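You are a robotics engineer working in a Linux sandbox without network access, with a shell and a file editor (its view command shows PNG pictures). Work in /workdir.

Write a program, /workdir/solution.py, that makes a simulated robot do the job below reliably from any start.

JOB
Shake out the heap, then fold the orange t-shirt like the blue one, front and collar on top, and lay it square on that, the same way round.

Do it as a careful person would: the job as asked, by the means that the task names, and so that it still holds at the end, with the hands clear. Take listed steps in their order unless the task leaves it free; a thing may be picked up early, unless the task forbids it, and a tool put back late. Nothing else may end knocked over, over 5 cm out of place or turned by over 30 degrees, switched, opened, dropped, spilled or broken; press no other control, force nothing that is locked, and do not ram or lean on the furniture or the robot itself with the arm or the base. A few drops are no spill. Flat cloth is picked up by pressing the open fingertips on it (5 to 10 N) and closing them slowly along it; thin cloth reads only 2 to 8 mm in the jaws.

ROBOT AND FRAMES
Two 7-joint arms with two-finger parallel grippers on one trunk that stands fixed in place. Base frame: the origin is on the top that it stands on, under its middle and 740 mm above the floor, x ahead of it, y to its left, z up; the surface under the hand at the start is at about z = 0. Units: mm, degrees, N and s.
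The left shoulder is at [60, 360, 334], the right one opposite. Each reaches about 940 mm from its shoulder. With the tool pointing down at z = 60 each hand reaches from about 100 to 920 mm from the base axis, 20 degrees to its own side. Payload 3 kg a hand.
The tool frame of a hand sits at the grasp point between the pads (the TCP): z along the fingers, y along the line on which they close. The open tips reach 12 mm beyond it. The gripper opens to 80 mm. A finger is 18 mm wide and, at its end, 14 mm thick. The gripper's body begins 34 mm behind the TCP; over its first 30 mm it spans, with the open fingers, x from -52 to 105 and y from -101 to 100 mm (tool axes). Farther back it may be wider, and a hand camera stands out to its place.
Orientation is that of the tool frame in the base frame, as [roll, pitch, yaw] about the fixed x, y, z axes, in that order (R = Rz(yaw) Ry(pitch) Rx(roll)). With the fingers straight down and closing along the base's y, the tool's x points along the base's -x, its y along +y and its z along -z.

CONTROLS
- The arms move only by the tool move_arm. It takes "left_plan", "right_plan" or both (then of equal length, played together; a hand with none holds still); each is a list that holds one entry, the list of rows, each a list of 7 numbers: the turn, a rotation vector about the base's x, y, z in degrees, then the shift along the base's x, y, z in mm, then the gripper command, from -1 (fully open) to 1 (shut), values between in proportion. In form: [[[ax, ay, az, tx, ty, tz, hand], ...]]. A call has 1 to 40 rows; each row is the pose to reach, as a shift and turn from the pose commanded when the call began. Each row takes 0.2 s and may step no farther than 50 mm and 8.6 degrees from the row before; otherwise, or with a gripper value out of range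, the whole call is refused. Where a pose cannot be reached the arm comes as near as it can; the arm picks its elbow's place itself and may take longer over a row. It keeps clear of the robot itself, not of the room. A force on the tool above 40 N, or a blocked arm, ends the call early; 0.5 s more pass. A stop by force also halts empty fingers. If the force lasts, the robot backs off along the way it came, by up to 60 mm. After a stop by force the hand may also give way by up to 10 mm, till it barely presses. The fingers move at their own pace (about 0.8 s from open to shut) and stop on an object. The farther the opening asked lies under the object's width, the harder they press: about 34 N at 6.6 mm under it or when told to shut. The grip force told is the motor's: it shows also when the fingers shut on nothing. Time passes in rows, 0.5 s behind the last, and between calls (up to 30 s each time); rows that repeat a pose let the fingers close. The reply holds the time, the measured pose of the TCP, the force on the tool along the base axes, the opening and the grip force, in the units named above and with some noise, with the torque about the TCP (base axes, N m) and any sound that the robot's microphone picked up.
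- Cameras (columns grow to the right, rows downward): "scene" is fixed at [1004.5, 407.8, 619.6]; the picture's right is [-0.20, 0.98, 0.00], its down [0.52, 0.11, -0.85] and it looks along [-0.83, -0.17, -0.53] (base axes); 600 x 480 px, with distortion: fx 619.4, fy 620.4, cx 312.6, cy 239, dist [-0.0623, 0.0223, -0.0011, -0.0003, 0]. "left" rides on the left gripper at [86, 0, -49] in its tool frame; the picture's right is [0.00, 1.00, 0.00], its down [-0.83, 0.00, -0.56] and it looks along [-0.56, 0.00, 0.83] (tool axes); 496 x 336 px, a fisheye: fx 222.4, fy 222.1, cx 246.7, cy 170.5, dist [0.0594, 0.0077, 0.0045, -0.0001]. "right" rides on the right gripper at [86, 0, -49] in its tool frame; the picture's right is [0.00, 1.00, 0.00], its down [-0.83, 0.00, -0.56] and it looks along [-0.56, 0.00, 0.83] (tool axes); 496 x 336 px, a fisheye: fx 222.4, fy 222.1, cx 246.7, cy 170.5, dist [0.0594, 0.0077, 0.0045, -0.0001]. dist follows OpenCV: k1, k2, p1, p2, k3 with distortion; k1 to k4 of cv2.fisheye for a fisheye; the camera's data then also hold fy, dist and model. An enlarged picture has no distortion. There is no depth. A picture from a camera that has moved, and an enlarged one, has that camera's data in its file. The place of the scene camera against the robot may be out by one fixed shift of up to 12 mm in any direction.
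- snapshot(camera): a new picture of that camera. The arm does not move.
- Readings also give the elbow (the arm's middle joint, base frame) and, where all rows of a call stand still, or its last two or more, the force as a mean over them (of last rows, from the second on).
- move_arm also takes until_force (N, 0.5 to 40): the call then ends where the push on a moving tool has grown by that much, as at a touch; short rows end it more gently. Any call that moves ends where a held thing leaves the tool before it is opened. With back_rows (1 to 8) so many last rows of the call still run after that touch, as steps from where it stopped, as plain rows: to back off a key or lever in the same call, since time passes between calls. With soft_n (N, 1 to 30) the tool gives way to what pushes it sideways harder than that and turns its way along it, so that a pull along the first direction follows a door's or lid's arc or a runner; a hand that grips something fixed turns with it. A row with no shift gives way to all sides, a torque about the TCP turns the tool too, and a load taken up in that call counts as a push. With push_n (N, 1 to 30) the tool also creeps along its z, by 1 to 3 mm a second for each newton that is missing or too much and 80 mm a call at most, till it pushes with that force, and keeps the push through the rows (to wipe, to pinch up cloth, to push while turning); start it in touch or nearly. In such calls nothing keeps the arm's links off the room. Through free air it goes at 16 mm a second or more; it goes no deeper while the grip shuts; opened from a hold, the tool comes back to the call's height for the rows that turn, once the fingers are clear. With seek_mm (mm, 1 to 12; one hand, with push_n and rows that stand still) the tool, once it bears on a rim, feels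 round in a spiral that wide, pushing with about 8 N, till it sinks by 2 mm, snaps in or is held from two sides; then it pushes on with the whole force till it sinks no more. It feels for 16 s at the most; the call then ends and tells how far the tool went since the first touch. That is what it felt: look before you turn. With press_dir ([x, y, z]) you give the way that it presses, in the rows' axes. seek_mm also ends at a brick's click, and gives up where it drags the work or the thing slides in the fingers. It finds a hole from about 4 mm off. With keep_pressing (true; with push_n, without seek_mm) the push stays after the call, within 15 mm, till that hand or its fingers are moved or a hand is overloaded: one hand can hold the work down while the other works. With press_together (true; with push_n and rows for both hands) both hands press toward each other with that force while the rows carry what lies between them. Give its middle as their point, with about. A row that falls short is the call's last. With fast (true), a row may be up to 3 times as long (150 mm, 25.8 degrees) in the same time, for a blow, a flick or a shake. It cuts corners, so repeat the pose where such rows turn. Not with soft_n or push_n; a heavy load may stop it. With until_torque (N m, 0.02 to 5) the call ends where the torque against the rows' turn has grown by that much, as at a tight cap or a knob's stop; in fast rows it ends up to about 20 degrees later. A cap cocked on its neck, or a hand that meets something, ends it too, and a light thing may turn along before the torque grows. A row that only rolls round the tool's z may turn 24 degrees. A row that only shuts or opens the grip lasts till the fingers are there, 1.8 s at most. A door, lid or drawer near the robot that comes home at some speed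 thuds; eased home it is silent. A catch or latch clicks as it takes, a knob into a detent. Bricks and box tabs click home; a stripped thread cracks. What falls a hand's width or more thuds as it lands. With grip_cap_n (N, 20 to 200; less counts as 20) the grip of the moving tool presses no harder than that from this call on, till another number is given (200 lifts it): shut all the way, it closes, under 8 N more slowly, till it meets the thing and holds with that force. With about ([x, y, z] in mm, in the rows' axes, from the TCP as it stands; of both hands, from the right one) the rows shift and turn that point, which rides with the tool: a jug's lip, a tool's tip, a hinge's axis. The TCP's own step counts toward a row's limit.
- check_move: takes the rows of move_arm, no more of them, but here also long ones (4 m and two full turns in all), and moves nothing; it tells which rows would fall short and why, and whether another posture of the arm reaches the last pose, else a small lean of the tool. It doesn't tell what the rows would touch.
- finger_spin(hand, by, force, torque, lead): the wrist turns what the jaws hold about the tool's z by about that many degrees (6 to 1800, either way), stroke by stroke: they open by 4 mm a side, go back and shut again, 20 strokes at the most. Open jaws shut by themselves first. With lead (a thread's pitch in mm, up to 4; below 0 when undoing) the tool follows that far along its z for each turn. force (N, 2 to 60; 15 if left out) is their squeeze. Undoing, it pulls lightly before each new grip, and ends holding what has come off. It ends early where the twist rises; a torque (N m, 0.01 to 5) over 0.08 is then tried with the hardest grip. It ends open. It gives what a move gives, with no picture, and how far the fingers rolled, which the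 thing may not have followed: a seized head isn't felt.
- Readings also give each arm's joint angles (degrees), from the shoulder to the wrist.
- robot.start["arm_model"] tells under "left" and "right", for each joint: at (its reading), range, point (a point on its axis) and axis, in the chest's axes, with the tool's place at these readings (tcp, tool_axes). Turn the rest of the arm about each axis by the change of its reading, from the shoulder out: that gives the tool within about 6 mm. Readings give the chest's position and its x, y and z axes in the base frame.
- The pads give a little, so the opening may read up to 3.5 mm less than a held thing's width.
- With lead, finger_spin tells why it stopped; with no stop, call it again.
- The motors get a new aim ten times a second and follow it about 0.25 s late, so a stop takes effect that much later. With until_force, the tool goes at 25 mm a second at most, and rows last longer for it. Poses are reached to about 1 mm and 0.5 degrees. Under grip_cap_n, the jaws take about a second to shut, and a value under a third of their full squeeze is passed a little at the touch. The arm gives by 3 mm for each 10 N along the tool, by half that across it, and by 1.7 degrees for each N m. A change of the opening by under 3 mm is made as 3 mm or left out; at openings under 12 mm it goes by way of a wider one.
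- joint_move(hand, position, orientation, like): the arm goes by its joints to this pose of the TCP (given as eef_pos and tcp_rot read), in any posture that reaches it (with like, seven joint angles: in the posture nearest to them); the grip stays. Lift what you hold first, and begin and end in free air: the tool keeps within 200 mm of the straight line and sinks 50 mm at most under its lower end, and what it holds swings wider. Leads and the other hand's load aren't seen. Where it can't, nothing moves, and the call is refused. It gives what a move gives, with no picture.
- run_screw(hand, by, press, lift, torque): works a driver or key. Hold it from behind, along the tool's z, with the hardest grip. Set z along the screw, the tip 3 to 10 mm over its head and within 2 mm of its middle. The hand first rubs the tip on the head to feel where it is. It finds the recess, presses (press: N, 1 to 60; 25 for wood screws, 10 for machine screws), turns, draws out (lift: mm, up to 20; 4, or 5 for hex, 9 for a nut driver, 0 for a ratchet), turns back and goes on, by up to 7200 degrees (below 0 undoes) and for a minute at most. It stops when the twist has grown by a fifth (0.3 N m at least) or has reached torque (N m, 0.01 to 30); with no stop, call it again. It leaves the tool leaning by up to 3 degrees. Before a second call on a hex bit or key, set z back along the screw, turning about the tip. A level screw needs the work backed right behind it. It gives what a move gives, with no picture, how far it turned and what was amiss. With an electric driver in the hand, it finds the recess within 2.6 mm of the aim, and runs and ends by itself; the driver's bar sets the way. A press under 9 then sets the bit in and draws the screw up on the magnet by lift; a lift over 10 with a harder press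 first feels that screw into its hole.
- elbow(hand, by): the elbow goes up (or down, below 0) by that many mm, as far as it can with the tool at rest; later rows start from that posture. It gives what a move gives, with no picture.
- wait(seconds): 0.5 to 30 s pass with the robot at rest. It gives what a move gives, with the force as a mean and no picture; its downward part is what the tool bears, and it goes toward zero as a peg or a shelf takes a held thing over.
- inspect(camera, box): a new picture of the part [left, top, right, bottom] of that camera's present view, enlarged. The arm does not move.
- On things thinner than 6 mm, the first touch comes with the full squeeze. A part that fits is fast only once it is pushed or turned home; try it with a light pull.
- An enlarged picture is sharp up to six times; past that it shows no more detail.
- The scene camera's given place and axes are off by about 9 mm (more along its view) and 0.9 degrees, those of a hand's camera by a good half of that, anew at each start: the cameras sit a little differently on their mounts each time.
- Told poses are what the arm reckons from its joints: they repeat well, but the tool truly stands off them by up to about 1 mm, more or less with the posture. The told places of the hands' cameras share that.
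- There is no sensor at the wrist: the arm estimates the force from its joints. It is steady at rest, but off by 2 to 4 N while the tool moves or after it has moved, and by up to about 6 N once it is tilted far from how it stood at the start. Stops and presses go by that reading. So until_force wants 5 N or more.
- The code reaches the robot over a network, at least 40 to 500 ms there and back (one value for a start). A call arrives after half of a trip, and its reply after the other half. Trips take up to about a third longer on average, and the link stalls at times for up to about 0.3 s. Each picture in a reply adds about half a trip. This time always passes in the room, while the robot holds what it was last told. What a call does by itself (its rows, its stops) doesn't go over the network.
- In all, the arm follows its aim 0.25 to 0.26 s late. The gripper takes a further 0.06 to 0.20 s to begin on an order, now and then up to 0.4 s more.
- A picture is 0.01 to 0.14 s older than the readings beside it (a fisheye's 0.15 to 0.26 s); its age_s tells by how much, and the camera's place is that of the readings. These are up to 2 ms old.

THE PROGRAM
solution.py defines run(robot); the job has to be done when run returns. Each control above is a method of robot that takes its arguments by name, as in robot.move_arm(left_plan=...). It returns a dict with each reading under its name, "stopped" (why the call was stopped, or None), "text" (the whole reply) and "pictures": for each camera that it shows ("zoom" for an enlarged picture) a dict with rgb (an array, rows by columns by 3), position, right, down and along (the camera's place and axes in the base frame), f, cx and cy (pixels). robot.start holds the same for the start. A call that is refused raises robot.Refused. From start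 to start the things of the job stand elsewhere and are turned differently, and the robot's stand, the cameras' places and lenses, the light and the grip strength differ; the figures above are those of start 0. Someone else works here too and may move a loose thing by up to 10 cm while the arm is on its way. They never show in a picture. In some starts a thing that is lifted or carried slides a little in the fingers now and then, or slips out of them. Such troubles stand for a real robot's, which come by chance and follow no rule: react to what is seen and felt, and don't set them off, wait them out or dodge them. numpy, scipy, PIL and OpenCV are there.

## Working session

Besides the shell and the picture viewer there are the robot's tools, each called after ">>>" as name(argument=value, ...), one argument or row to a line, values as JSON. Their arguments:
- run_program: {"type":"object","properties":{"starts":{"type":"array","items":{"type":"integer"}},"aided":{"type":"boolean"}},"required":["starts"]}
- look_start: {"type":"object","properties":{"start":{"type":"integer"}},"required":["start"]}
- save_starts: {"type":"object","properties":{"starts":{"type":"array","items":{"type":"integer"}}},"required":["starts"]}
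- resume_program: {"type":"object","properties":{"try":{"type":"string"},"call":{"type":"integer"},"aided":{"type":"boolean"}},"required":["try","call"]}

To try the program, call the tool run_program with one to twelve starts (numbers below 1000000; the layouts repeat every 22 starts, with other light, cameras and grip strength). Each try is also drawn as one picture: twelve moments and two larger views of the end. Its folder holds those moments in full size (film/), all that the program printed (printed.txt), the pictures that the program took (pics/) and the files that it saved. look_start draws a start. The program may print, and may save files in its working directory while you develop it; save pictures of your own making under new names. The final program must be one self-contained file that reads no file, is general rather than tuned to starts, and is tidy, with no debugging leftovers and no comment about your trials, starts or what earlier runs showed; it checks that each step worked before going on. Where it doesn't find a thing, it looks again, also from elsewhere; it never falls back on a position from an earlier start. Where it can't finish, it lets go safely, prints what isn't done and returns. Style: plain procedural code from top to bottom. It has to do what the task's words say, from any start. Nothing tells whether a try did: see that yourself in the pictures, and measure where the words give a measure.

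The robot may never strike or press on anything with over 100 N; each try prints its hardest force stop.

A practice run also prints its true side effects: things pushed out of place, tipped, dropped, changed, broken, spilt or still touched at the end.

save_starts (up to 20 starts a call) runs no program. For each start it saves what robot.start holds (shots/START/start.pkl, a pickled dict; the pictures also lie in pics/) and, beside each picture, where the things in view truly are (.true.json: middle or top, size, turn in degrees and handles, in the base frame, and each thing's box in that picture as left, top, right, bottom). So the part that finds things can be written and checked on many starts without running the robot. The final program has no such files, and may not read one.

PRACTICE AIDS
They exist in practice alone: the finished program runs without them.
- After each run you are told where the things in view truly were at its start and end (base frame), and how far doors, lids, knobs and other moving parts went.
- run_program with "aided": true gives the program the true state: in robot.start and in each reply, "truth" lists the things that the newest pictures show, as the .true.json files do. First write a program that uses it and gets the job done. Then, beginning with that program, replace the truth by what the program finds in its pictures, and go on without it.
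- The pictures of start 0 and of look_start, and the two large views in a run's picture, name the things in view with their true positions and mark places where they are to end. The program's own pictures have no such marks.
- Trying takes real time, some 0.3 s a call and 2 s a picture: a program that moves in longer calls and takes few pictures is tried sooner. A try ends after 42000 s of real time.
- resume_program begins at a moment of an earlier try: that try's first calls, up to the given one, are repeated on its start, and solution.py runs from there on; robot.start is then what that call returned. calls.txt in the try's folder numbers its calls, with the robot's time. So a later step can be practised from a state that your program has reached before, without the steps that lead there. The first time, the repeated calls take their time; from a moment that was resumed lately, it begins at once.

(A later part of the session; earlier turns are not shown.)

```bash
cd /workdir && sed -n 1,420p dev/core.py
```

```text
"""Shakes out the orange t-shirt, folds it like the blue one and lays it square on that.

The shirt is shaken and passed from tip to tip till it hangs by its sleeves, and is then laid face down by its hem.
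Its sides are folded across the back and its hem up to the collar. Both hands take it by that fold and lay it on the
pile, front and collar on top. A pile that is in the way, or out of one hand's reach, is slid aside for the work and
back afterwards. Every step is chosen from a new picture; a shirt that does not lie neatly is shaken out again.

Places on the table are complex numbers, x + iy in mm. A frame is a pair (origin, direction).
A pose of a hand is [x, y, z, yaw, lean x, lean y, opening]: at yaw 0 the fingers close along y with
the camera on the robot's side, and the wrist leans by so many degrees toward x and y.
"""
import itertools

import cv2
import numpy as np
from scipy.optimize import least_squares
from scipy.spatial import ConvexHull
from scipy.spatial.transform import Rotation

HANDS = ("left", "right")
OTHER = {"left": "right", "right": "left"}
SIDE = {"left": 1, "right": -1}
SHOULDER = {"left": 60 + 360j, "right": 60 - 360j}
SHOULDER_Z, UPPER_ARM, FOREARM = 334, 327, 393
CAMERA = np.array([86.0, 0, -49])
PARK = {h: np.array([460, 570 * SIDE[h], 340, -50 * SIDE[h], 0, 0, 80.0]) for h in HANDS}
# Balls (x, y, z, radius) that enclose a hand, in its tool frame, and the trunk, in the base frame.
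HAND_BALLS = np.array([[0, y, -68, 36] for y in (-70, -35, 0, 35, 70)]
                      + [[0, 0, z, r] for z, r in ((-120, 50), (-165, 52), (-207, 58), (-245, 52))]
                      + [[86, 0, -52, 27], [0, 30, -15, 20], [0, -30, -15, 20]], float)
TRUNK_BALLS = np.array([[0, 0, z, 55 if z < 160 else 25] for z in range(30, 800, 55)], float)
# The lowest points of a shut hand, and the way in which they move as it opens.
UNDERSIDE = np.array([[0, -14, 12], [0, 14, 12], [100, 0, -34]] + [[x, y, -36] for x in (-25, 25) for y in (-90, -45, 45, 90)])
JAWS = np.sign(UNDERSIDE) * [0, 1, 0] * (UNDERSIDE[:, 2:] > 0)
# At this height of the tool its fingertips press on thin cloth but just miss the bare table.
PINCH_Z = 13.4

# Half outlines: the real part runs toward the collar, the imaginary part to the side.
TOP = [-13, -1 + 46j, -27 + 100j, -42 + 140j, -58 + 170j]
HEM = [0, 143j, -70 + 143j]
FOLDED = [87, 94 + 43j, 64 + 84j, -84 + 77j, -95]
COLLAR = np.array([70 - 50j, 55 - 39j, 44 - 25j, 38, 44 + 25j, 55 + 39j, 70 + 50j])
# The folded shirt's box, from its middle toward the collar, the left, the fold and the right.
FOLDED_BOX = np.array([100, 90, 100, 90])
# How far from the shirt's middle line its chest and its hem are folded and its last fold is held.
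FOLD_LINE, HEM_LINE, GRIP_ASIDE = 85, 81, 69
# How far below the shirt's top its last fold, its print and its chest lie.
HALF, PRINT = 187, 137
CHEST = np.arange(-50, -151, -10)
# How far the shirt hangs down from one tip, from two tips and from its hem.
TIP_DROP, TIPS_DROP, HEM_DROP = 420, 305, 362
# How far apart the hands hold two tips at most and the hem, and how far they like to draw back with the hem.
TIPS_SPAN, HEM_SPAN, HEM_ROOM = 355, 256, 400
# What it costs, in mm of that way, to lay the neck on the pile and to move the pile.
PILE_COST, SLIDE_COST = 50, 50
# At what height the pile is first looked for, and how near to its place, in mm and degrees, is near enough.
PILE_GUESS, PILE_SLACK, PILE_SKEW = 30, 22, 16
# The directions that are tried for a grip, and the outward rolls that are tried for two hands close together.
GRIP_ANGLES = 90 + np.arange(-120, 121, 15)
ROLLS = np.array(list(itertools.product((2, 6, 10, 13, 16), repeat=2))).T
# After how many seconds a folded shirt is no longer shaken out again, shaking is given up, and all work is.
LAST_START, LAST_SHAKE, TIME_LIMIT = 2000, 3500, 4000

CELL = 2.5
GRID = np.arange(-100, 950, CELL)[:, None] + 1j * np.arange(-850, 850, CELL)

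now = {}
scene = {}


# ---------------------------------------------------------------- plane geometry

def unit(v):
    return v / (np.abs(v) + 1e-9)


def heading(degrees):
    return np.exp(1j * np.radians(degrees))


def pair_angle(v):
    """Direction of v in degrees, counted so that 90 (from the right hand to the left) is the middle."""
    return (np.angle(v, deg=True) + 90) % 360 - 90


def over(x):
    return np.maximum(x, 0)


def place(frame, local):
    return frame[0] + frame[1] * local


def local(frame, p):
    return (p - frame[0]) / frame[1]


def in_space(p, z):
    return np.stack(np.broadcast_arrays(np.real(p), np.imag(p), z), -1)


def flat(xy):
    return xy[..., 0] + 1j * xy[..., 1]


def length(v):
    return np.linalg.norm(v, axis=-1, keepdims=True) + 1e-9


def mirrored(half):
    """The whole outline, from the end of one half round to the end of the other."""
    half = np.array(half, complex)
    return np.r_[half[half.imag > 0][::-1].conj(), half]


def convex_sides(corners):
    sides = ConvexHull(np.c_[corners.real, corners.imag]).equations
    return flat(sides), -sides[:, 2]


def outside(sides, p):
    """How far p lies outside a convex shape (below 0: inside)."""
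    return ((np.asarray(p)[..., None] * sides[0].conj()).real - sides[1]).max(-1)


def off_pile(p):
    return outside(convex_sides(place(scene["pile"], mirrored(FOLDED))), p)


def height(p, slope=45):
    """Height of what cloth at p lies on; beside the pile it slopes down to the table."""
    return scene["pile_top"] * np.clip(1 - off_pile(p) / slope, 0, 1)


# ---------------------------------------------------------------- the arms

def pose(p, z, yaw, lean=0, opening=0):
    return np.stack(np.broadcast_arrays(np.real(p), np.imag(p), z, yaw, np.real(lean), np.imag(lean), opening), -1) * 1.0


def lean_of(poses):
    return flat(poses[..., 4:])


def leaning(lean):
    return Rotation.from_rotvec(in_space(1j * lean, 0).reshape(-1, 3), degrees=True)


def tool_axes(poses):
    """The tool's x, y and z as rows."""
    yaw = heading(poses[..., 3])
    upright = np.stack([in_space(-yaw, 0), in_space(1j * yaw, 0), in_space(0 * yaw, -1)], -2)
    return upright @ leaning(lean_of(poses)).inv().as_matrix().reshape(upright.shape)


def turn_of(poses):
    return Rotation.from_matrix(tool_axes(poses).swapaxes(-1, -2))


def across(v, axis):
    v = v - (v * axis).sum(-1, keepdims=True) * axis
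    return v / length(v)


def wrist(h, poses):
    """The wrist's middle and the flange, as seen from the shoulder."""
    slant = heading(abs(lean_of(poses)))
    up = in_space(unit(lean_of(poses)) * slant.imag, slant.real)
    flange = poses[..., :3] + 210 * up - in_space(SHOULDER[h], SHOULDER_Z)
    return flange - 88 * across(flange, up), flange


def elbow(middle):
    """Where the elbow stands over an arm whose wrist has this middle."""
    reach = length(middle)
    along = (UPPER_ARM**2 + reach**2 - FOREARM**2) / (2 * reach)
    return middle / reach * along + across(np.eye(3)[2], middle / reach) * np.sqrt(over(UPPER_ARM**2 - along**2))


def leaned(h, poses):
    """The poses, leaning just enough to keep the wrist in easy reach and off the trunk, and the elbow off a wall behind.

    Near the table the jaws are not tilted any farther.
    """
    tried = np.repeat(poses[..., None, :], 28, -2)
    radial, yaw, free = flat(tried) - SHOULDER[h], heading(tried[..., 3]), 1.5 * over(tried[..., 2] - 20)
    near = np.hypot(abs(radial), tried[..., 2] + 210 - SHOULDER_Z) < 620
    lean = lean_of(tried) + np.arange(0, 56, 2) * np.where(near, unit(unit(radial) + 2), -unit(radial))
    asked, lean = lean_of(tried) / yaw, lean / yaw
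    roll = np.clip(lean.real, np.minimum(asked.real, -12 - free), np.maximum(asked.real, 24 + free))
    lean = roll + 1j * np.clip(lean.imag, np.minimum(asked.imag, -free), np.maximum(asked.imag, free))
    tried[..., 4], tried[..., 5] = (lean * yaw).real, (lean * yaw).imag
    middle, flange = wrist(h, tried)
    strain = over(228 - length(middle)[..., 0]) + over(length(middle)[..., 0] - 690) + over(265 - abs(flat(flange)))
    strain += over(-(flat(elbow(middle)) / unit(flat(middle))).real - 68) + over(190 - abs(flat(middle) + SHOULDER[h]))
    return np.take_along_axis(tried, strain.round().argmin(-1)[..., None, None], -2)[..., 0, :]


def arm_balls(h, poses):
    w = wrist(h, poses)[0]
    bend = elbow(w)
    links = [bend + (w - bend) * k for k in np.linspace(0, 1, 6)] + [bend * k for k in (0, 0.35, 0.7)]
    links += [0 * w - [0, 0, down] for down in (90, 180, 270)] + [w + in_space(-60j * SIDE[h] * unit(flat(w)), 0)]
    centres = np.concatenate([poses[..., None, :3] + HAND_BALLS[:, :3] @ tool_axes(poses),
                              np.stack(links, -2) + in_space(SHOULDER[h], SHOULDER_Z)], -2)
    return centres, np.r_[HAND_BALLS[:, 3], 84, 84, 80, 76, 70, 66, [70] * 3, 80, 80, 90, 78]


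def clearance(a, b):
    apart = np.linalg.norm(a[0][..., :, None, :] - b[0][..., None, :, :], axis=-1)
    return (apart - a[1][:, None] - b[1]).min((-1, -2))


def shut_hands():
    return [h for h in HANDS if now[h][6] == 0]


def room(poses, others=None, mind_pile=True):
    """The least margin, in mm, of these poses to the arms' limits, the trunk, the pile and each other.

    Unless others tells where it is, a hand without poses is taken to hold still if shut, else to park.
    """
    others = others or {**PARK, **{h: now[h] for h in shut_hands()}}
    poses = {h: leaned(h, p) for h, p in poses.items()}
    balls = {h: arm_balls(h, poses.get(h, others[h])) for h in HANDS}
    margins = [clearance(balls["left"], balls["right"])]
    for h, p in poses.items():
        middle, flange = wrist(h, p)
        reach = length(middle)[..., 0]
        twist = SIDE[h] * (np.angle(flat(flange), deg=True) - p[..., 3]) - 45
        margins += [2 * (reach - 214), 2 * (706 - reach), 3 * (155 - abs(twist)), abs(flat(middle) + SHOULDER[h]) - 170,
                    abs(flat(flange) + SHOULDER[h] - SHOULDER[OTHER[h]]) - 195,
                    clearance((balls[h][0], np.minimum(balls[h][1], 62)), (TRUNK_BALLS[:, :3], TRUNK_BALLS[:, 3])) - 8]
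        if mind_pile and "pile" in scene:
            low = p[..., None, :3] + (UNDERSIDE + JAWS * p[..., None, 6:] / 2) @ tool_axes(p)
            margins.append(8 * (low[..., 2] - height(flat(low), 18) + 2).min(-1))
    return np.min(np.broadcast_arrays(*margins), 0)


def yaw_for(h, p, direction):
    """The yaw of this direction, counted from the middle of what the hand can turn to at p."""
    middle = np.angle(p - SHOULDER[h], deg=True) - 45 * SIDE[h]
    return middle + np.angle(direction / heading(middle), deg=True)


def take_bearings(hands):
    """Takes the measured poses as those from which the next rows are counted."""
    for h in hands:
        side, _, fingers = Rotation.from_euler("xyz", now["reply"][h + "_tcp_rot"], degrees=True).as_matrix().T
        lean = -unit(flat(fingers)) * np.degrees(np.arctan2(abs(flat(fingers)), -fingers[2]))
        yaw = yaw_for(h, flat(now["reply"][h + "_eef_pos"] - 210 * fingers), -flat(leaning(-lean).apply(side)[0]))
        opening = min(now["reply"][h + "_opening"], 80)
        now[h] = np.r_[now["reply"][h + "_eef_pos"], yaw, lean.real, lean.imag, opening * (opening > 20)]


def rows_through(ways, speed):
    """Rows from the present poses through the waypoints, in steps of at most speed mm."""
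    stops = {h: np.vstack([now[h], leaned(h, np.array(way, ndmin=2))]) for h, way in ways.items()}
    legs = np.array([np.diff(s, axis=0) for s in stops.values()])
    need = np.maximum(length(legs[..., :3]) / speed, length(legs[..., 3:6]) / (speed / 6))
    counts = np.ceil(need.max(0)[:, 0]).astype(int)
    rows = {}
    for h, s in stops.items():
        rows[h] = np.vstack([np.linspace(a, b, n + 1)[1:] for a, b, n in zip(s, s[1:], counts)])
        rows[h][:, 6] = np.repeat(s[1:, 6], counts)
    return rows


def go(ways, speed=45, may_stop=False, anyway=False, **options):
    """Moves the hands through their waypoints; raises RuntimeError where that does not come off."""
    rows = rows_through(rows_through(ways, speed), speed * 1.08)
    if not anyway and room(rows, now).min() < min(-8, room({h: now[h] for h in rows}, now) - 2):
        raise RuntimeError("no room for the move")
    for first in range(0, len(next(iter(rows.values()))), 40):
        plans = {}
        for h in rows:
            part = rows[h][first:first + 40]
            turns = (turn_of(part) * turn_of(now[h]).inv()).as_rotvec(degrees=True)
            plans[h + "_plan"] = [np.c_[turns, part[:, :3] - now[h][:3], 1 - part[:, 6] / 40].tolist()]
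        now["reply"] = reply = now["robot"].move_arm(**plans, **options, fast=speed > 45)
        now.update({h: rows[h][:first + 40][-1] for h in rows})
        if reply["stopped"] or any(length(now[h][:3] - reply[h + "_eef_pos"]) > 12 for h in rows):
            take_bearings(rows)
            if not may_stop:
                raise RuntimeError(reply["stopped"] or "a hand fell short")


def arc(h, start, goal):
    """Waypoints that lead round the arm's own shoulder, well above the table."""
    way = np.linspace(start, goal, 4 + int(length((goal - start)[:4])[0] / 60))
    ends = flat(way[[0, -1]]) - SHOULDER[h]
    p = SHOULDER[h] + np.linspace(*abs(ends), len(way)) * np.exp(1j * np.linspace(*np.angle(ends), len(way)))
    return np.vstack([pose(p, np.maximum(way[:, 2], 150), way[:, 3], lean_of(way), goal[6])[1:-1], goal])


def swing(h, goal):
    """Takes an empty hand to this pose by its joints, with the elbow straight above the arm."""
    w, flange = wrist(h, goal)
    reach, bearing = length(w)[0], np.angle(flat(flange), deg=True)
    raised = np.degrees(np.arcsin(w[2] / reach) + np.arccos((UPPER_ARM**2 + reach**2 - FOREARM**2) / (2 * UPPER_ARM * reach)))
    bend = 206.7 - np.degrees(np.arccos((UPPER_ARM**2 + FOREARM**2 - reach**2) / (2 * UPPER_ARM * FOREARM)))
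    joints = np.array([-SIDE[h] * bearing, 75.4 - raised, 0, bend, 0, 104.6 + raised - bend, SIDE[h] * (goal[3] - bearing)])
    try:
        now["reply"] = now["robot"].joint_move(hand=h, position=goal[:3].tolist(), like=joints.tolist(),
                                               orientation=turn_of(goal).as_euler("xyz", degrees=True).tolist())
    except now["robot"].Refused:
        return go({h: arc(h, now[h], goal)}, 100)
    take_bearings([h])
    if length(now[h][:3] - goal[:3]) > 12:
        raise RuntimeError(now["reply"]["stopped"] or "a hand fell short")


def travel(goals):
    """Takes the empty hands to these poses, in an order that keeps them apart. An empty hand with none parks."""
    def merit(order):
        places, least = dict(now), 25
        for h, goal in order:
            least = min(least, room({h: arc(h, places[h], goal)}, places).min())
            places[h] = goal
        return least - 3 * len(order)

    moves = [(h, leaned(h, goals.get(h, PARK[h]))) for h in HANDS if h not in shut_hands()]
    moves = sorted(((h, goal) for h, goal in moves if length((goal - now[h])[:6]) > 8), key=lambda m: m[0] in goals)
    orders = [moves, moves[::-1]]
    orders += [[(h, PARK[h]) for h, _ in order[-count:]] + order for order in orders for count in (1, 2)]
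    for h, goal in max(orders, key=merit):
        swing(h, goal)

# ---------------------------------------------------------------- seeing

def camera_axes(picture):
    return np.array([picture["right"], picture["down"], picture["along"]], float).T


def corrected(picture):
    """The picture with its camera's place and axes put right."""
    error, axes = scene["camera_error"][HANDS.index(picture["hand"])], camera_axes(picture)
    right, down, along = (axes @ Rotation.from_rotvec(error[3:], degrees=True).as_matrix()).T
    return {**picture, "position": picture["position"] + axes @ error[:3], "right": right, "down": down, "along": along}


def from_above(picture, z, grid=GRID):
    """The logarithm of a hand camera's colours at the grid's places; nan where it does not see them."""
    x, y, depth = np.moveaxis((in_space(grid, z) - picture["position"]) @ camera_axes(picture), -1, 0)
    angle = np.arctan2(np.hypot(x, y), depth)
    spread = angle * np.polyval([*picture["dist"][3::-1], 1], angle**2) / (np.hypot(x, y) + 1e-9)
    u, v = picture["cx"] + picture["f"] * x * spread, picture["cy"] + picture["fy"] * y * spread
    rgb = cv2.GaussianBlur(picture["rgb"].astype("f4"), (0, 0), 0.6)
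    colours = np.log(cv2.remap(rgb, u.astype("f4"), v.astype("f4"), cv2.INTER_LINEAR) + 4)
    clear_of_fingers = v < picture["cy"] + 58 + picture["shut"] * np.clip(1.3 * (abs(u - picture["cx"]) - 45), 0, 55)
    colours[~(clear_of_fingers & (v > 1) & (u > 1) & (u < rgb.shape[1] - 2) & (angle < 1.02))] = np.nan
    return colours


def warmth(colours):
    return colours[..., 0] - colours[..., 2]


def redness(colours):
    return colours[..., 0] - 1.5 * colours[..., 1] + 0.5 * colours[..., 2]


def pale(colours):
    warm = cv2.GaussianBlur(warmth(colours), (0, 0), 0.7)
    return cleaned((warm < 0.55) & (warm > -0.05) & ~grown(warm < -0.2, 8), 4)


def disc(mm):
    return cv2.getStructuringElement(cv2.MORPH_ELLIPSE, (2 * round(mm / CELL) + 1,) * 2)


def grown(mask, mm):
    return cv2.dilate(mask.astype("u1"), disc(mm)) > 0


def cleaned(mask, mm):
    return cv2.morphologyEx(mask.astype("u1"), cv2.MORPH_OPEN, disc(mm)) > 0


def value_at(image, p):
    cell = (np.asarray(p) - GRID[0, 0]) / CELL
    return image[np.clip(np.rint(cell.real).astype(int), 0, GRID.shape[0] - 1),
                 np.clip(np.rint(cell.imag).astype(int), 0, GRID.shape[1] - 1)]


def area(mask):
    return mask.sum() * CELL**2


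def blobs(mask):
    """The mask's separate parts with their holes filled, the largest first."""
    contours = cv2.findContours(mask.astype("u1"), cv2.RETR_EXTERNAL, cv2.CHAIN_APPROX_NONE)[0]
    return [cv2.drawContours(np.zeros(mask.shape, "u1"), [c], 0, 1, -1) > 0
            for c in sorted(contours, key=cv2.contourArea, reverse=True)[:4]]


def even_outline(corners, smooth=1):
    """Points about 6 mm apart along a closed polygon, with their outward normals."""
    corners = np.r_[corners, corners[0]]
    way = np.r_[0, np.cumsum(abs(np.diff(corners)))]
    points = np.interp(np.linspace(0, way[-1], max(int(way[-1] / 6), 8), endpoint=False), way, corners)
    normals = unit(np.roll(points, -smooth) - np.roll(points, smooth)) / 1j
    return points, normals * np.sign((points.conj() * normals).real.sum())


def outline(mask):
    contour = max(cv2.findContours(mask.astype("u1"), cv2.RETR_EXTERNAL, cv2.CHAIN_APPROX_NONE)[0], key=len)
    points, normals = even_outline(GRID[contour[:, 0, 1], contour[:, 0, 0]], 2)
    return points + normals * CELL / 2, normals


def pattern(half):
    """The points and normals of a symmetric piece of outline that is open at its near end."""
    corners = mirrored(half)
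    points, normals = even_outline(corners)
    return part_of((points, normals), (abs(points.real - corners[-1].real) > 1) | (abs(points.imag) > corners[-1].imag))


def part_of(edge, chosen):
    return edge[0][chosen], edge[1][chosen]
```

```bash
cd /workdir && sed -n 420,800p dev/core.py
```

```text
    return edge[0][chosen], edge[1][chosen]


def misfit(edge, model, frame):
    """Distances between seen points (rows) and model points (columns); large where they face apart."""
    facing = (edge[1][:, None] / (model[1] * frame[1])).real
    return abs(edge[0][:, None] - place(frame, model[0])) + 100 * over(0.85 - facing)


def refine(edge, model, frame):
    """Slides and turns the frame till the model lies on the nearest parts of the seen edge."""
    origin, direction = frame
    for reach in (16, 12, 9, 7, 5, 5):
        distances = misfit(edge, model, (origin, direction))
        nearest, weight = distances.argmin(1), np.exp(-(distances.min(1) / reach) ** 2 / 4)
        points, normals = place((origin, direction), model[0][nearest]), model[1][nearest] * direction
        pivot = np.average(points, weights=weight + 1e-9)
        slopes = np.c_[normals.real, normals.imag, (1j * (points - pivot) / normals).real / 100] * weight[:, None]
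        gaps = ((edge[0] - points) / normals).real * weight
        x, y, turn = np.linalg.solve(slopes.T @ slopes + 0.3 * np.eye(3), slopes.T @ gaps)
        origin = pivot + x + 1j * y + (origin - pivot) * np.exp(1j * turn / 100)
        direction = direction * np.exp(1j * turn / 100)
    return origin, direction


def fits(edge, model, directions, count):
    """Frames in which the model lies on much of the seen edge, found by voting."""
    found, middle = [], edge[0].mean()
    for direction in directions:
        i, j = np.nonzero((edge[1][:, None] / (model[1] * direction)).real > 0.96)
        cells = (edge[0][i] - model[0][j] * direction - middle) / 6 + 100 + 100j
        votes = np.histogram2d(cells.real, cells.imag, 200, [[0, 200]] * 2)[0]
        votes = cv2.GaussianBlur(votes, (0, 0), 1)
        x, y = np.unravel_index(votes.argmax(), votes.shape)
        found.append((votes.max(), middle + 6 * (x - 99.5 + 1j * (y - 99.5)), direction))
    peaks = []
    for _, origin, direction in sorted(found, key=lambda f: -f[0]):
        if all(abs(origin - o) + 200 * abs(direction - d) > 60 for o, d in peaks):
            peaks.append((origin, direction))
    return [refine(edge, model, frame) for frame in peaks[:count]]


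def matched(edge, model, frame, tolerance=8):
    """For each model point, how well (0 to 1) the seen edge runs through it."""
    return np.exp(-(over(misfit(edge, model, frame).min(0) - 3) / tolerance) ** 2)


def grain_matches(pictures):
    """Pairs of rays (two picture numbers, two directions in their cameras) that meet the same wood grain."""
    grains = []
    for picture in pictures:
        colours = from_above(picture, 0)
        wood = (warmth(colours) > 0.35) & (redness(colours) < 0.27)
        grey = np.nan_to_num(colours.mean(-1), nan=4)
        grain = cv2.GaussianBlur(grey, (0, 0), 0.5) - cv2.GaussianBlur(grey, (0, 0), 4)
        grain /= np.sqrt(cv2.GaussianBlur(grain**2, (0, 0), 8) + 1e-4)
        wood &= (abs(GRID.real - 380) < 430) & (abs(GRID.imag) < 680)
        grains.append((np.clip(128 + 45 * grain, 0, 255).astype("u1"), ~grown(~wood, 28)))
    pairs = []
    for i, j in zip(*np.triu_indices(len(pictures), 1)):
        both = (grains[i][1] & grains[j][1]).astype("u1")
        spots = cv2.goodFeaturesToTrack(grains[i][0], 150, 0.01, 12, mask=both, blockSize=15)
        for u, v in [] if spots is None else spots[:, 0].astype(int):
            window, patch = grains[j][0][v - 21:v + 22, u - 21:u + 22], grains[i][0][v - 13:v + 14, u - 13:u + 14]
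            score = cv2.matchTemplate(window, patch, cv2.TM_CCOEFF_NORMED)
            a, b = np.unravel_index(score.argmax(), score.shape)
            if score[a, b] < 0.55 or min(a, b) < 1 or max(a, b) > 15:
                continue
            peak = score[a - 1:a + 2, b - 1:b + 2]
            da, db = np.gradient(peak)
            mixed = (da[1, 2] - da[1, 0]) / 2
            bend = [[np.diff(peak[:, 1], 2)[0], mixed], [mixed, np.diff(peak[1], 2)[0]]]
            if np.linalg.eigvalsh(bend).max() < -0.015:
                shift = CELL * flat([a - 8, b - 8] - np.linalg.solve(bend, [da[1, 1], db[1, 1]]))
                rays = [(in_space(p, 0) - pictures[k]["position"]) @ camera_axes(pictures[k])
                        for k, p in ((i, GRID[v, u]), (j, GRID[v, u] + shift))]
                pairs.append([i, j, *rays[0], *rays[1]])
    return np.array(pairs).reshape(-1, 8)


def calibrate(pictures):
    """Finds how the hand cameras sit on their mounts, so that all pictures agree on the table's grain."""
    def disagreement(error, pairs, scale):
        scene["camera_error"] = error.reshape(2, 6)
        views = [corrected(p) for p in pictures]
        places, axes = np.array([v["position"] for v in views]), np.array([camera_axes(v) for v in views])
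        hits = []
        for k, ray in ((pairs[:, 0].astype(int), pairs[:, 2:5]), (pairs[:, 1].astype(int), pairs[:, 5:])):
            ray = np.einsum("nij,nj->ni", axes[k], ray)
            hits.append(places[k, :2] - ray[:, :2] * places[k, 2:] / ray[:, 2:])
        return np.r_[(hits[0] - hits[1]).ravel() / scale, error / np.tile([4, 4, 6, 0.5, 0.5, 0.5], 2)]

    scene["camera_error"] = np.zeros((2, 6))
    for scale in (3, 1):
        pairs = grain_matches([corrected(p) for p in pictures])
        best = least_squares(disagreement, scene["camera_error"].ravel(), loss="cauchy", args=(pairs, scale))
        scene["camera_error"] = best.x.reshape(2, 6)


def median_seen(views):
    """The median over the views that see a place; 0 where none does."""
    views = np.sort(views, 0)
    count = np.isfinite(views).sum(0, keepdims=True)
    middle = [np.take_along_axis(views, k, 0)[0] for k in (over(count - 1) // 2, count // 2)]
    return np.nan_to_num(np.mean(middle, 0))


def blue_patch(pictures):
    """The blue patch whose outline is most like a folded shirt's, or None."""
    model, best = even_outline(mirrored(FOLDED)), (0.6, None)
    for blob in blobs(cleaned(median_seen([warmth(from_above(p, PILE_GUESS)) for p in pictures]) < -0.1, 10)):
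        edge = outline(blob)
        for frame in fits(edge, model, heading(np.arange(0, 360, 5)), 1):
            best = max(best, (matched(edge, model, frame).mean(), blob), key=lambda b: b[0])
    return best[1]


def find_pile(pictures, patch):
    """Finds the blue shirt at this patch: its height from the pictures' parallax and its collar from outline and seam."""
    model, near = even_outline(mirrored(FOLDED)), grown(patch, 25)
    views = [from_above(p, PILE_GUESS) for p in pictures]
    whole = [k for k, v in enumerate(views) if np.isfinite(v[near]).all()
             and 0.85 < area(near & (warmth(v) < -0.1)) / area(patch) < 1.2]
    if not whole:
        return False
    slopes, places = [[0, 0, 0.05]], [0.05 * PILE_GUESS]
    for k in whole:
        middle, eye = GRID[near & (warmth(views[k]) < -0.1)].mean(), np.array(pictures[k]["position"])
        lean = (flat(eye) - middle) / (eye[2] - PILE_GUESS)
        slopes += [[1, 0, -lean.real], [0, 1, -lean.imag]]
        places += [(middle - lean * PILE_GUESS).real, (middle - lean * PILE_GUESS).imag]
    x, y, z = np.linalg.lstsq(slopes, places, rcond=None)[0]
    scene["pile_top"] = z + 13
    colours = median_seen([from_above(pictures[k], z + 8) for k in whole])
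    edge = outline(blobs(cleaned(near & (warmth(colours) < -0.1), 10))[0])
    grey = cv2.GaussianBlur(colours.mean(-1), (0, 0), 1)

    def likeness(frame):
        seam = value_at(grey, place(frame, COLLAR - 14)) - value_at(grey, place(frame, COLLAR))
        return matched(edge, model, frame, 4).mean() + 3 * np.median(seam)

    first = fits(edge, model, heading(np.arange(0, 360, 5)), 1)[0]
    scene["pile"] = max((refine(edge, model, (x + 1j * y, first[1] * 1j**k)) for k in range(4)), key=likeness)
    return True


def find_table(pictures):
    """Finds the table's four edges. One that does not show clearly is put just beyond what stands on it."""
    slopes = []
    for colours in (from_above(p, 0) for p in pictures):
        tints = cv2.GaussianBlur(np.dstack([warmth(colours), 2 * redness(colours), colours.mean(-1) / 2]), (0, 0), 1.3)
        slopes.append(np.gradient(tints, CELL, axis=(0, 1)))
    slope = flat(np.moveaxis(median_seen(slopes), 0, -1))
    strength = length(abs(slope))[..., 0]
    steep = strength > 0.002
    weight = np.minimum(strength[steep] / 0.006, 1) * CELL**2 / 12
    slope, points = slope[steep] / strength[steep][:, None], GRID[steep]
    standing = np.r_[list(SHOULDER.values()), place(scene["pile"], mirrored(FOLDED))]

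    def edge_toward(normal):
        nearest = (standing / normal).real.max()
        beyond = (points / normal).real - nearest
        square_on = ((slope / normal).real ** 2).sum(1) ** 2
        lengths = np.bincount((beyond[beyond > 0] / 4).astype(int), (weight * square_on)[beyond > 0], 400)
        lengths = np.convolve(lengths, np.ones(3), "same") - np.convolve(lengths, np.ones(21) / 7, "same")
        return lengths.max(), nearest + (4 * lengths.argmax() + 2 if lengths.max() > 280 else 45)

    def sides(angle):
        return np.array([edge_toward(heading(angle) * 1j**k) for k in range(4)])

    angle = max(np.arange(0, 90, 1.5), key=lambda a: sides(a)[:, 0].sum())
    angle = max(angle + np.arange(-1, 1.1, 0.5), key=lambda a: sides(a)[:, 0].sum())
    scene["table"] = heading(angle) * 1j ** np.arange(4), sides(angle)[:, 1]


def follow_pile(pictures):
    """Keeps the pile's place up to date from as much of its edge as shows."""
    points, normals = [], []
    for picture in pictures:
        colours = from_above(picture, scene["pile_top"] - 5)
        blue = cleaned((warmth(colours) < -0.1) & (abs(GRID - scene["pile"][0]) < 260), 5)
        blue &= outside(scene["table"], GRID) < 20
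        for blob in blobs(blue):
            p, n = outline(blob)
            beside = value_at(colours, p + 9 * n)
            free = (redness(beside) < scene["wood"] + 0.1) & (warmth(beside) > 0.5) & (area(blob) > 1500)
            points, normals = np.r_[points, p[free]], np.r_[normals, n[free]]
    if len(points) > 40:
        edge, model = (points, normals), even_outline(mirrored(FOLDED))
        frames = fits(edge, model, scene["pile"][1] * heading(np.arange(-40, 41, 5)), 1)
        frames.append(refine(edge, model, scene["pile"]))
        shares = [matched(edge, model, frame, 4).mean() for frame in frames]
        if max(shares) > 0.45:
            scene["pile"] = frames[int(shares[1] > shares[0] - 0.1)]


def find_shirt(colours):
    """What a view from above shows of the orange shirt, or None. Where the floor may show, only a clear orange counts."""
    beyond = outside(scene["table"], GRID)
    on_table = ((beyond < -3) | (off_pile(GRID) < 45)) & (abs(GRID) > 70)
    for h in HANDS:
        on_table &= abs(GRID - SHOULDER[h]) > 105
    red, warm = (cv2.GaussianBlur(tint(colours), (0, 0), 0.7) for tint in (redness, warmth))
    wood = on_table & (warm > 0.5) & (red < 0.27)
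    if area(wood) < 5000:
        return None
    scene["wood"] = np.median(red[wood])
    clear = (red > scene["wood"] + 0.16) & (warm > np.median(warm[wood]) + 0.05)
    orange = cleaned(on_table & (red > scene["wood"] + 0.125) & (warm > red + 0.33) & (clear | (beyond < -25)), 2.5)
    parts = blobs(orange)
    if not parts or area(parts[0]) < 4000:
        return None
    near = grown(parts[0], 40)
    daisy = pale(colours) & near & (outside(convex_sides(GRID[orange & near]), GRID) < 0)
    mask = blobs(orange | grown(daisy, 4))[0]
    return {"mask": mask, "edge": outline(mask), "print": GRID[daisy & mask], "middle": GRID[mask].mean(),
            "colours": colours, "whole": np.isfinite(red[grown(mask, 10)]).all(),
            "blue beside": area(on_table & near & (warm < -0.1) & (off_pile(GRID) < 10) & ~grown(mask, 26))}


def eye(p, z, yaw, tilt=22):
    """The pose that puts a hand's camera at this place, looking nearly straight down."""
    poses = pose(p, z, yaw, tilt * heading(yaw), 80)
    poses[..., :3] -= CAMERA @ tool_axes(poses)
    return poses


def snap(hands):
    now["reply"] = now["robot"].wait(seconds=0.5)
    return [{**now["robot"].snapshot(camera=h)["pictures"][h], "hand": h, "shut": h in shut_hands()} for h in hands]


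def survey(turn=0):
    """Looks over the whole table from six places, and down on the pile; gives the middle of the orange shirt, or None."""
    pictures = []
    for p, z, yaw, tilt in ((400 + 200j, 620, 0, 22), (430 + 400j, 500, -80, 22), (520 + 230j, 520, -165, 30)):
        travel({h: eye(p.real + 1j * SIDE[h] * (p.imag + 2 * turn), z, SIDE[h] * (yaw + turn), tilt) for h in HANDS})
        pictures += snap(HANDS)
    calibrate(pictures)
    pictures = [corrected(p) for p in pictures]
    patch = blue_patch(pictures)
    if patch is None or not find_pile(pictures + [view_of(GRID[patch].mean())], patch):
        return None
    find_table(pictures)
    shirt = find_shirt(median_seen([from_above(p, 4) for p in pictures]))
    return shirt and shirt["middle"]


def view_of(p, z=520):
    """Looks down on p with an empty hand; gives its picture."""
    choices = []
    for h in HANDS:
        if h not in shut_hands():
            poses = eye(p, z, -90 * SIDE[h] + np.arange(-120, 121, 15))
            effort = abs(poses[:, 3] - now[h][3]) + abs(p - SHOULDER[h]) - 30 * np.minimum(room({h: poses}), 25)
            effort += 40 * abs(lean_of(leaned(h, poses)) - lean_of(poses))
            choices.append((effort.min(), h, poses[effort.argmin()]))
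    _, h, goal = min(choices, key=lambda c: c[0])
    travel({h: goal})
    return corrected(snap([h])[0])


def glance(p, z=520):
    """What a look down on p shows of the shirt, or None."""
    picture = view_of(p, z)
    follow_pile([picture])
    shirt = find_shirt(from_above(picture, height(p) + 18 if scene["lay"][0] == "folded" else height(GRID) + 4))
    if shirt:
        scene["shirt"] = shirt["middle"]
    return shirt


def look():
    """Looks at the shirt where it is thought to lie, and again till all of it is in view."""
    for z in (540, 580, 620):
        shirt = glance(scene["shirt"], z)
        if shirt and shirt["whole"]:
            break
    return shirt


# ---------------------------------------------------------------- handling cloth

def holding(hands, middle, z, angle, span=0, rolls=None):
    """Poses of shut hands that stand span apart along angle, with their cameras outward.

    The wrists roll apart by rolls; without them, those of hands that are close together do as far as they easily can.
    """
    poses = {}
    for k, h in enumerate(hands):
        outward = SIDE[h] * heading(angle)
        p = middle + outward * span / 2
        roll = (len(hands) == 2) * (np.asarray(span) < 200) * np.clip((abs(p - SHOULDER[h]) + z - 390) / 8, 0, 10)
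        lean = outward * (roll if rolls is None else rolls[k])
        poses[h] = pose(p, np.maximum(z, height(p, 5) + 22), angle - 90 - 90 * SIDE[h], lean)
    return poses


def descent(h, grip, opening, inward, levels):
    """Poses so far above a pinch, with the jaws so far open and the finger on the inward side over the grip."""
    grip, inward, opening = grip[..., None, :], np.asarray(inward)[..., None], np.atleast_1d(opening)
    p = flat(grip) - inward * opening / 2
    lean = lean_of(leaned(h, pose(p[..., :1], PINCH_Z, grip[..., 3], lean_of(grip))))
    slant = lean / heading(grip[..., 3])
    z = PINCH_Z + 0.13 * abs(slant.real) + np.radians(abs(slant.imag)) * (opening / 2 + 14)
    return pose(p, z + scene["pile_top"] * (off_pile(p[..., :1]) < -5) + levels, grip[..., 3], lean, opening)


def pinch_room(grips, opening, inward=0):
    return room({h: descent(h, grip, opening, inward, [135, 60, 0]) for h, grip in grips.items()}).min(-1)


def holds(h, least=0.7):
    return h in shut_hands() and least < now["reply"][h + "_opening"]


def check_hold(hands, least=0.7):
    for h in hands:
        if not holds(h, least):
            raise RuntimeError(f"the {h} hand holds no cloth")


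def pinch(grips, opening, inward=0, least=1.9, force=12, depth=0):
    """Presses the open fingertips on the cloth and shuts them slowly; the one on the inward side stands still.

    Jaws that close to under least mm try again a little deeper and farther in.
    """
    above = {h: descent(h, grip, opening, inward, [135, 42]) for h, grip in grips.items()}
    middle = np.mean([flat(p) for p in [*grips.values(), *(now[h] for h in shut_hands())]])
    aside = {h: unit(flat(grip) - middle) * over(150 - abs(flat(grip) - middle)) for h, grip in grips.items()}
    if pinch_room(grips, opening, inward) < -8:
        raise RuntimeError("no room for the pinch")
    travel({h: way[0] + pose(aside[h], 0, 0) for h, way in above.items()})
    go(above)
    gaps = np.r_[np.linspace(opening, 12, 5), 0, 0]
    for h, grip in grips.items():
        on_pile = above[h][1, 2] > 80
        levels, deeper = [25, 20, 15, 10, 6, 4, 2] + [0, -2, -4] * int(on_pile), depth
        for enough in (least, 0.9 * least, 0.78 * least):
            way = descent(h, grip, opening, inward, levels)
            go({h: way}, may_stop=True, anyway=True, until_force=9 if on_pile else force)
            level = levels[-1] - 2 + over(now["reply"][h + "_eef_pos"][2] - way[-1, 2] - 0.2) - deeper
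            closing = descent(h, grip, gaps, inward, level + (gaps == 0))
            go({h: closing}, may_stop=True, anyway=True)
            if holds(h, enough) or level > 16:
                break
            deeper = deeper - 1 if now["reply"]["stopped"] else min(deeper + 0.6, 2)
            go({h: closing[[3, 0, 0]] + pose(0, 4, 0)}, anyway=True)
            grip = grip + pose(5 * inward * (off_pile(flat(grip)) > 25), 0, 0)
        check_hold([h], 0.78 * least)


def let_go(hands, toward, opening, stroke=0, climb=0):
    """Opens with one finger standing still, strokes the cloth's edge flat and rises."""
    shifts = toward * (opening * np.array([0.25] + [0.5] * 6) + stroke * np.array([0, 0, 0, 0.5, 1, 1, 1]))
    rises = np.array([0, 0, 0, climb / 2, climb, 50, 110])
    gaps = opening * np.array([0.5] + [1] * 6)
    keep = [0, 1, 2, 3, 4, 5, 6] if stroke > 20 else [0, 1, 2, 4, 5, 6] if stroke else [0, 1, 2, 5, 6]
    go({h: pose(flat(now[h]) + shifts, now[h][2] + rises, now[h][3], lean_of(now[h]), gaps)[keep] for h in hands}, anyway=True)


def rise(h):
    """Lifts an open hand off the cloth, away from the other hand and the trunk."""
    aside = np.r_[0, 70 * heading(np.arange(0, 360, 45))]
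    ways = pose(flat(now[h]) + np.outer(aside, [0, 1]), now[h][2] + np.array([45, 120]), now[h][3], lean_of(now[h]), 34)
    go({h: ways[np.argmax(np.minimum(room({h: ways[:, 1]}, now), 70) - abs(aside) / 10)]}, 70, anyway=True)


def set_down(hands):
    """Lowers what these hands hold, opens them and lifts them clear."""
    ways = {}
    for h in hands:
        low = min(now[h][2], height(flat(now[h])) + 45)
        lean = unit(lean_of(now[h])) * min(abs(lean_of(now[h])), 12) * (abs(flat(now["left"] - now["right"])) < 200)
        ways[h] = pose(flat(now[h]), low, now[h][3], lean, np.array([0, 34, 34, 34]))
    if ways:
        if room(rows_through(ways, 45), now).min() < 0:
            travel({})
        go(ways, anyway=True)
    for h in ways:
        rise(h)
```

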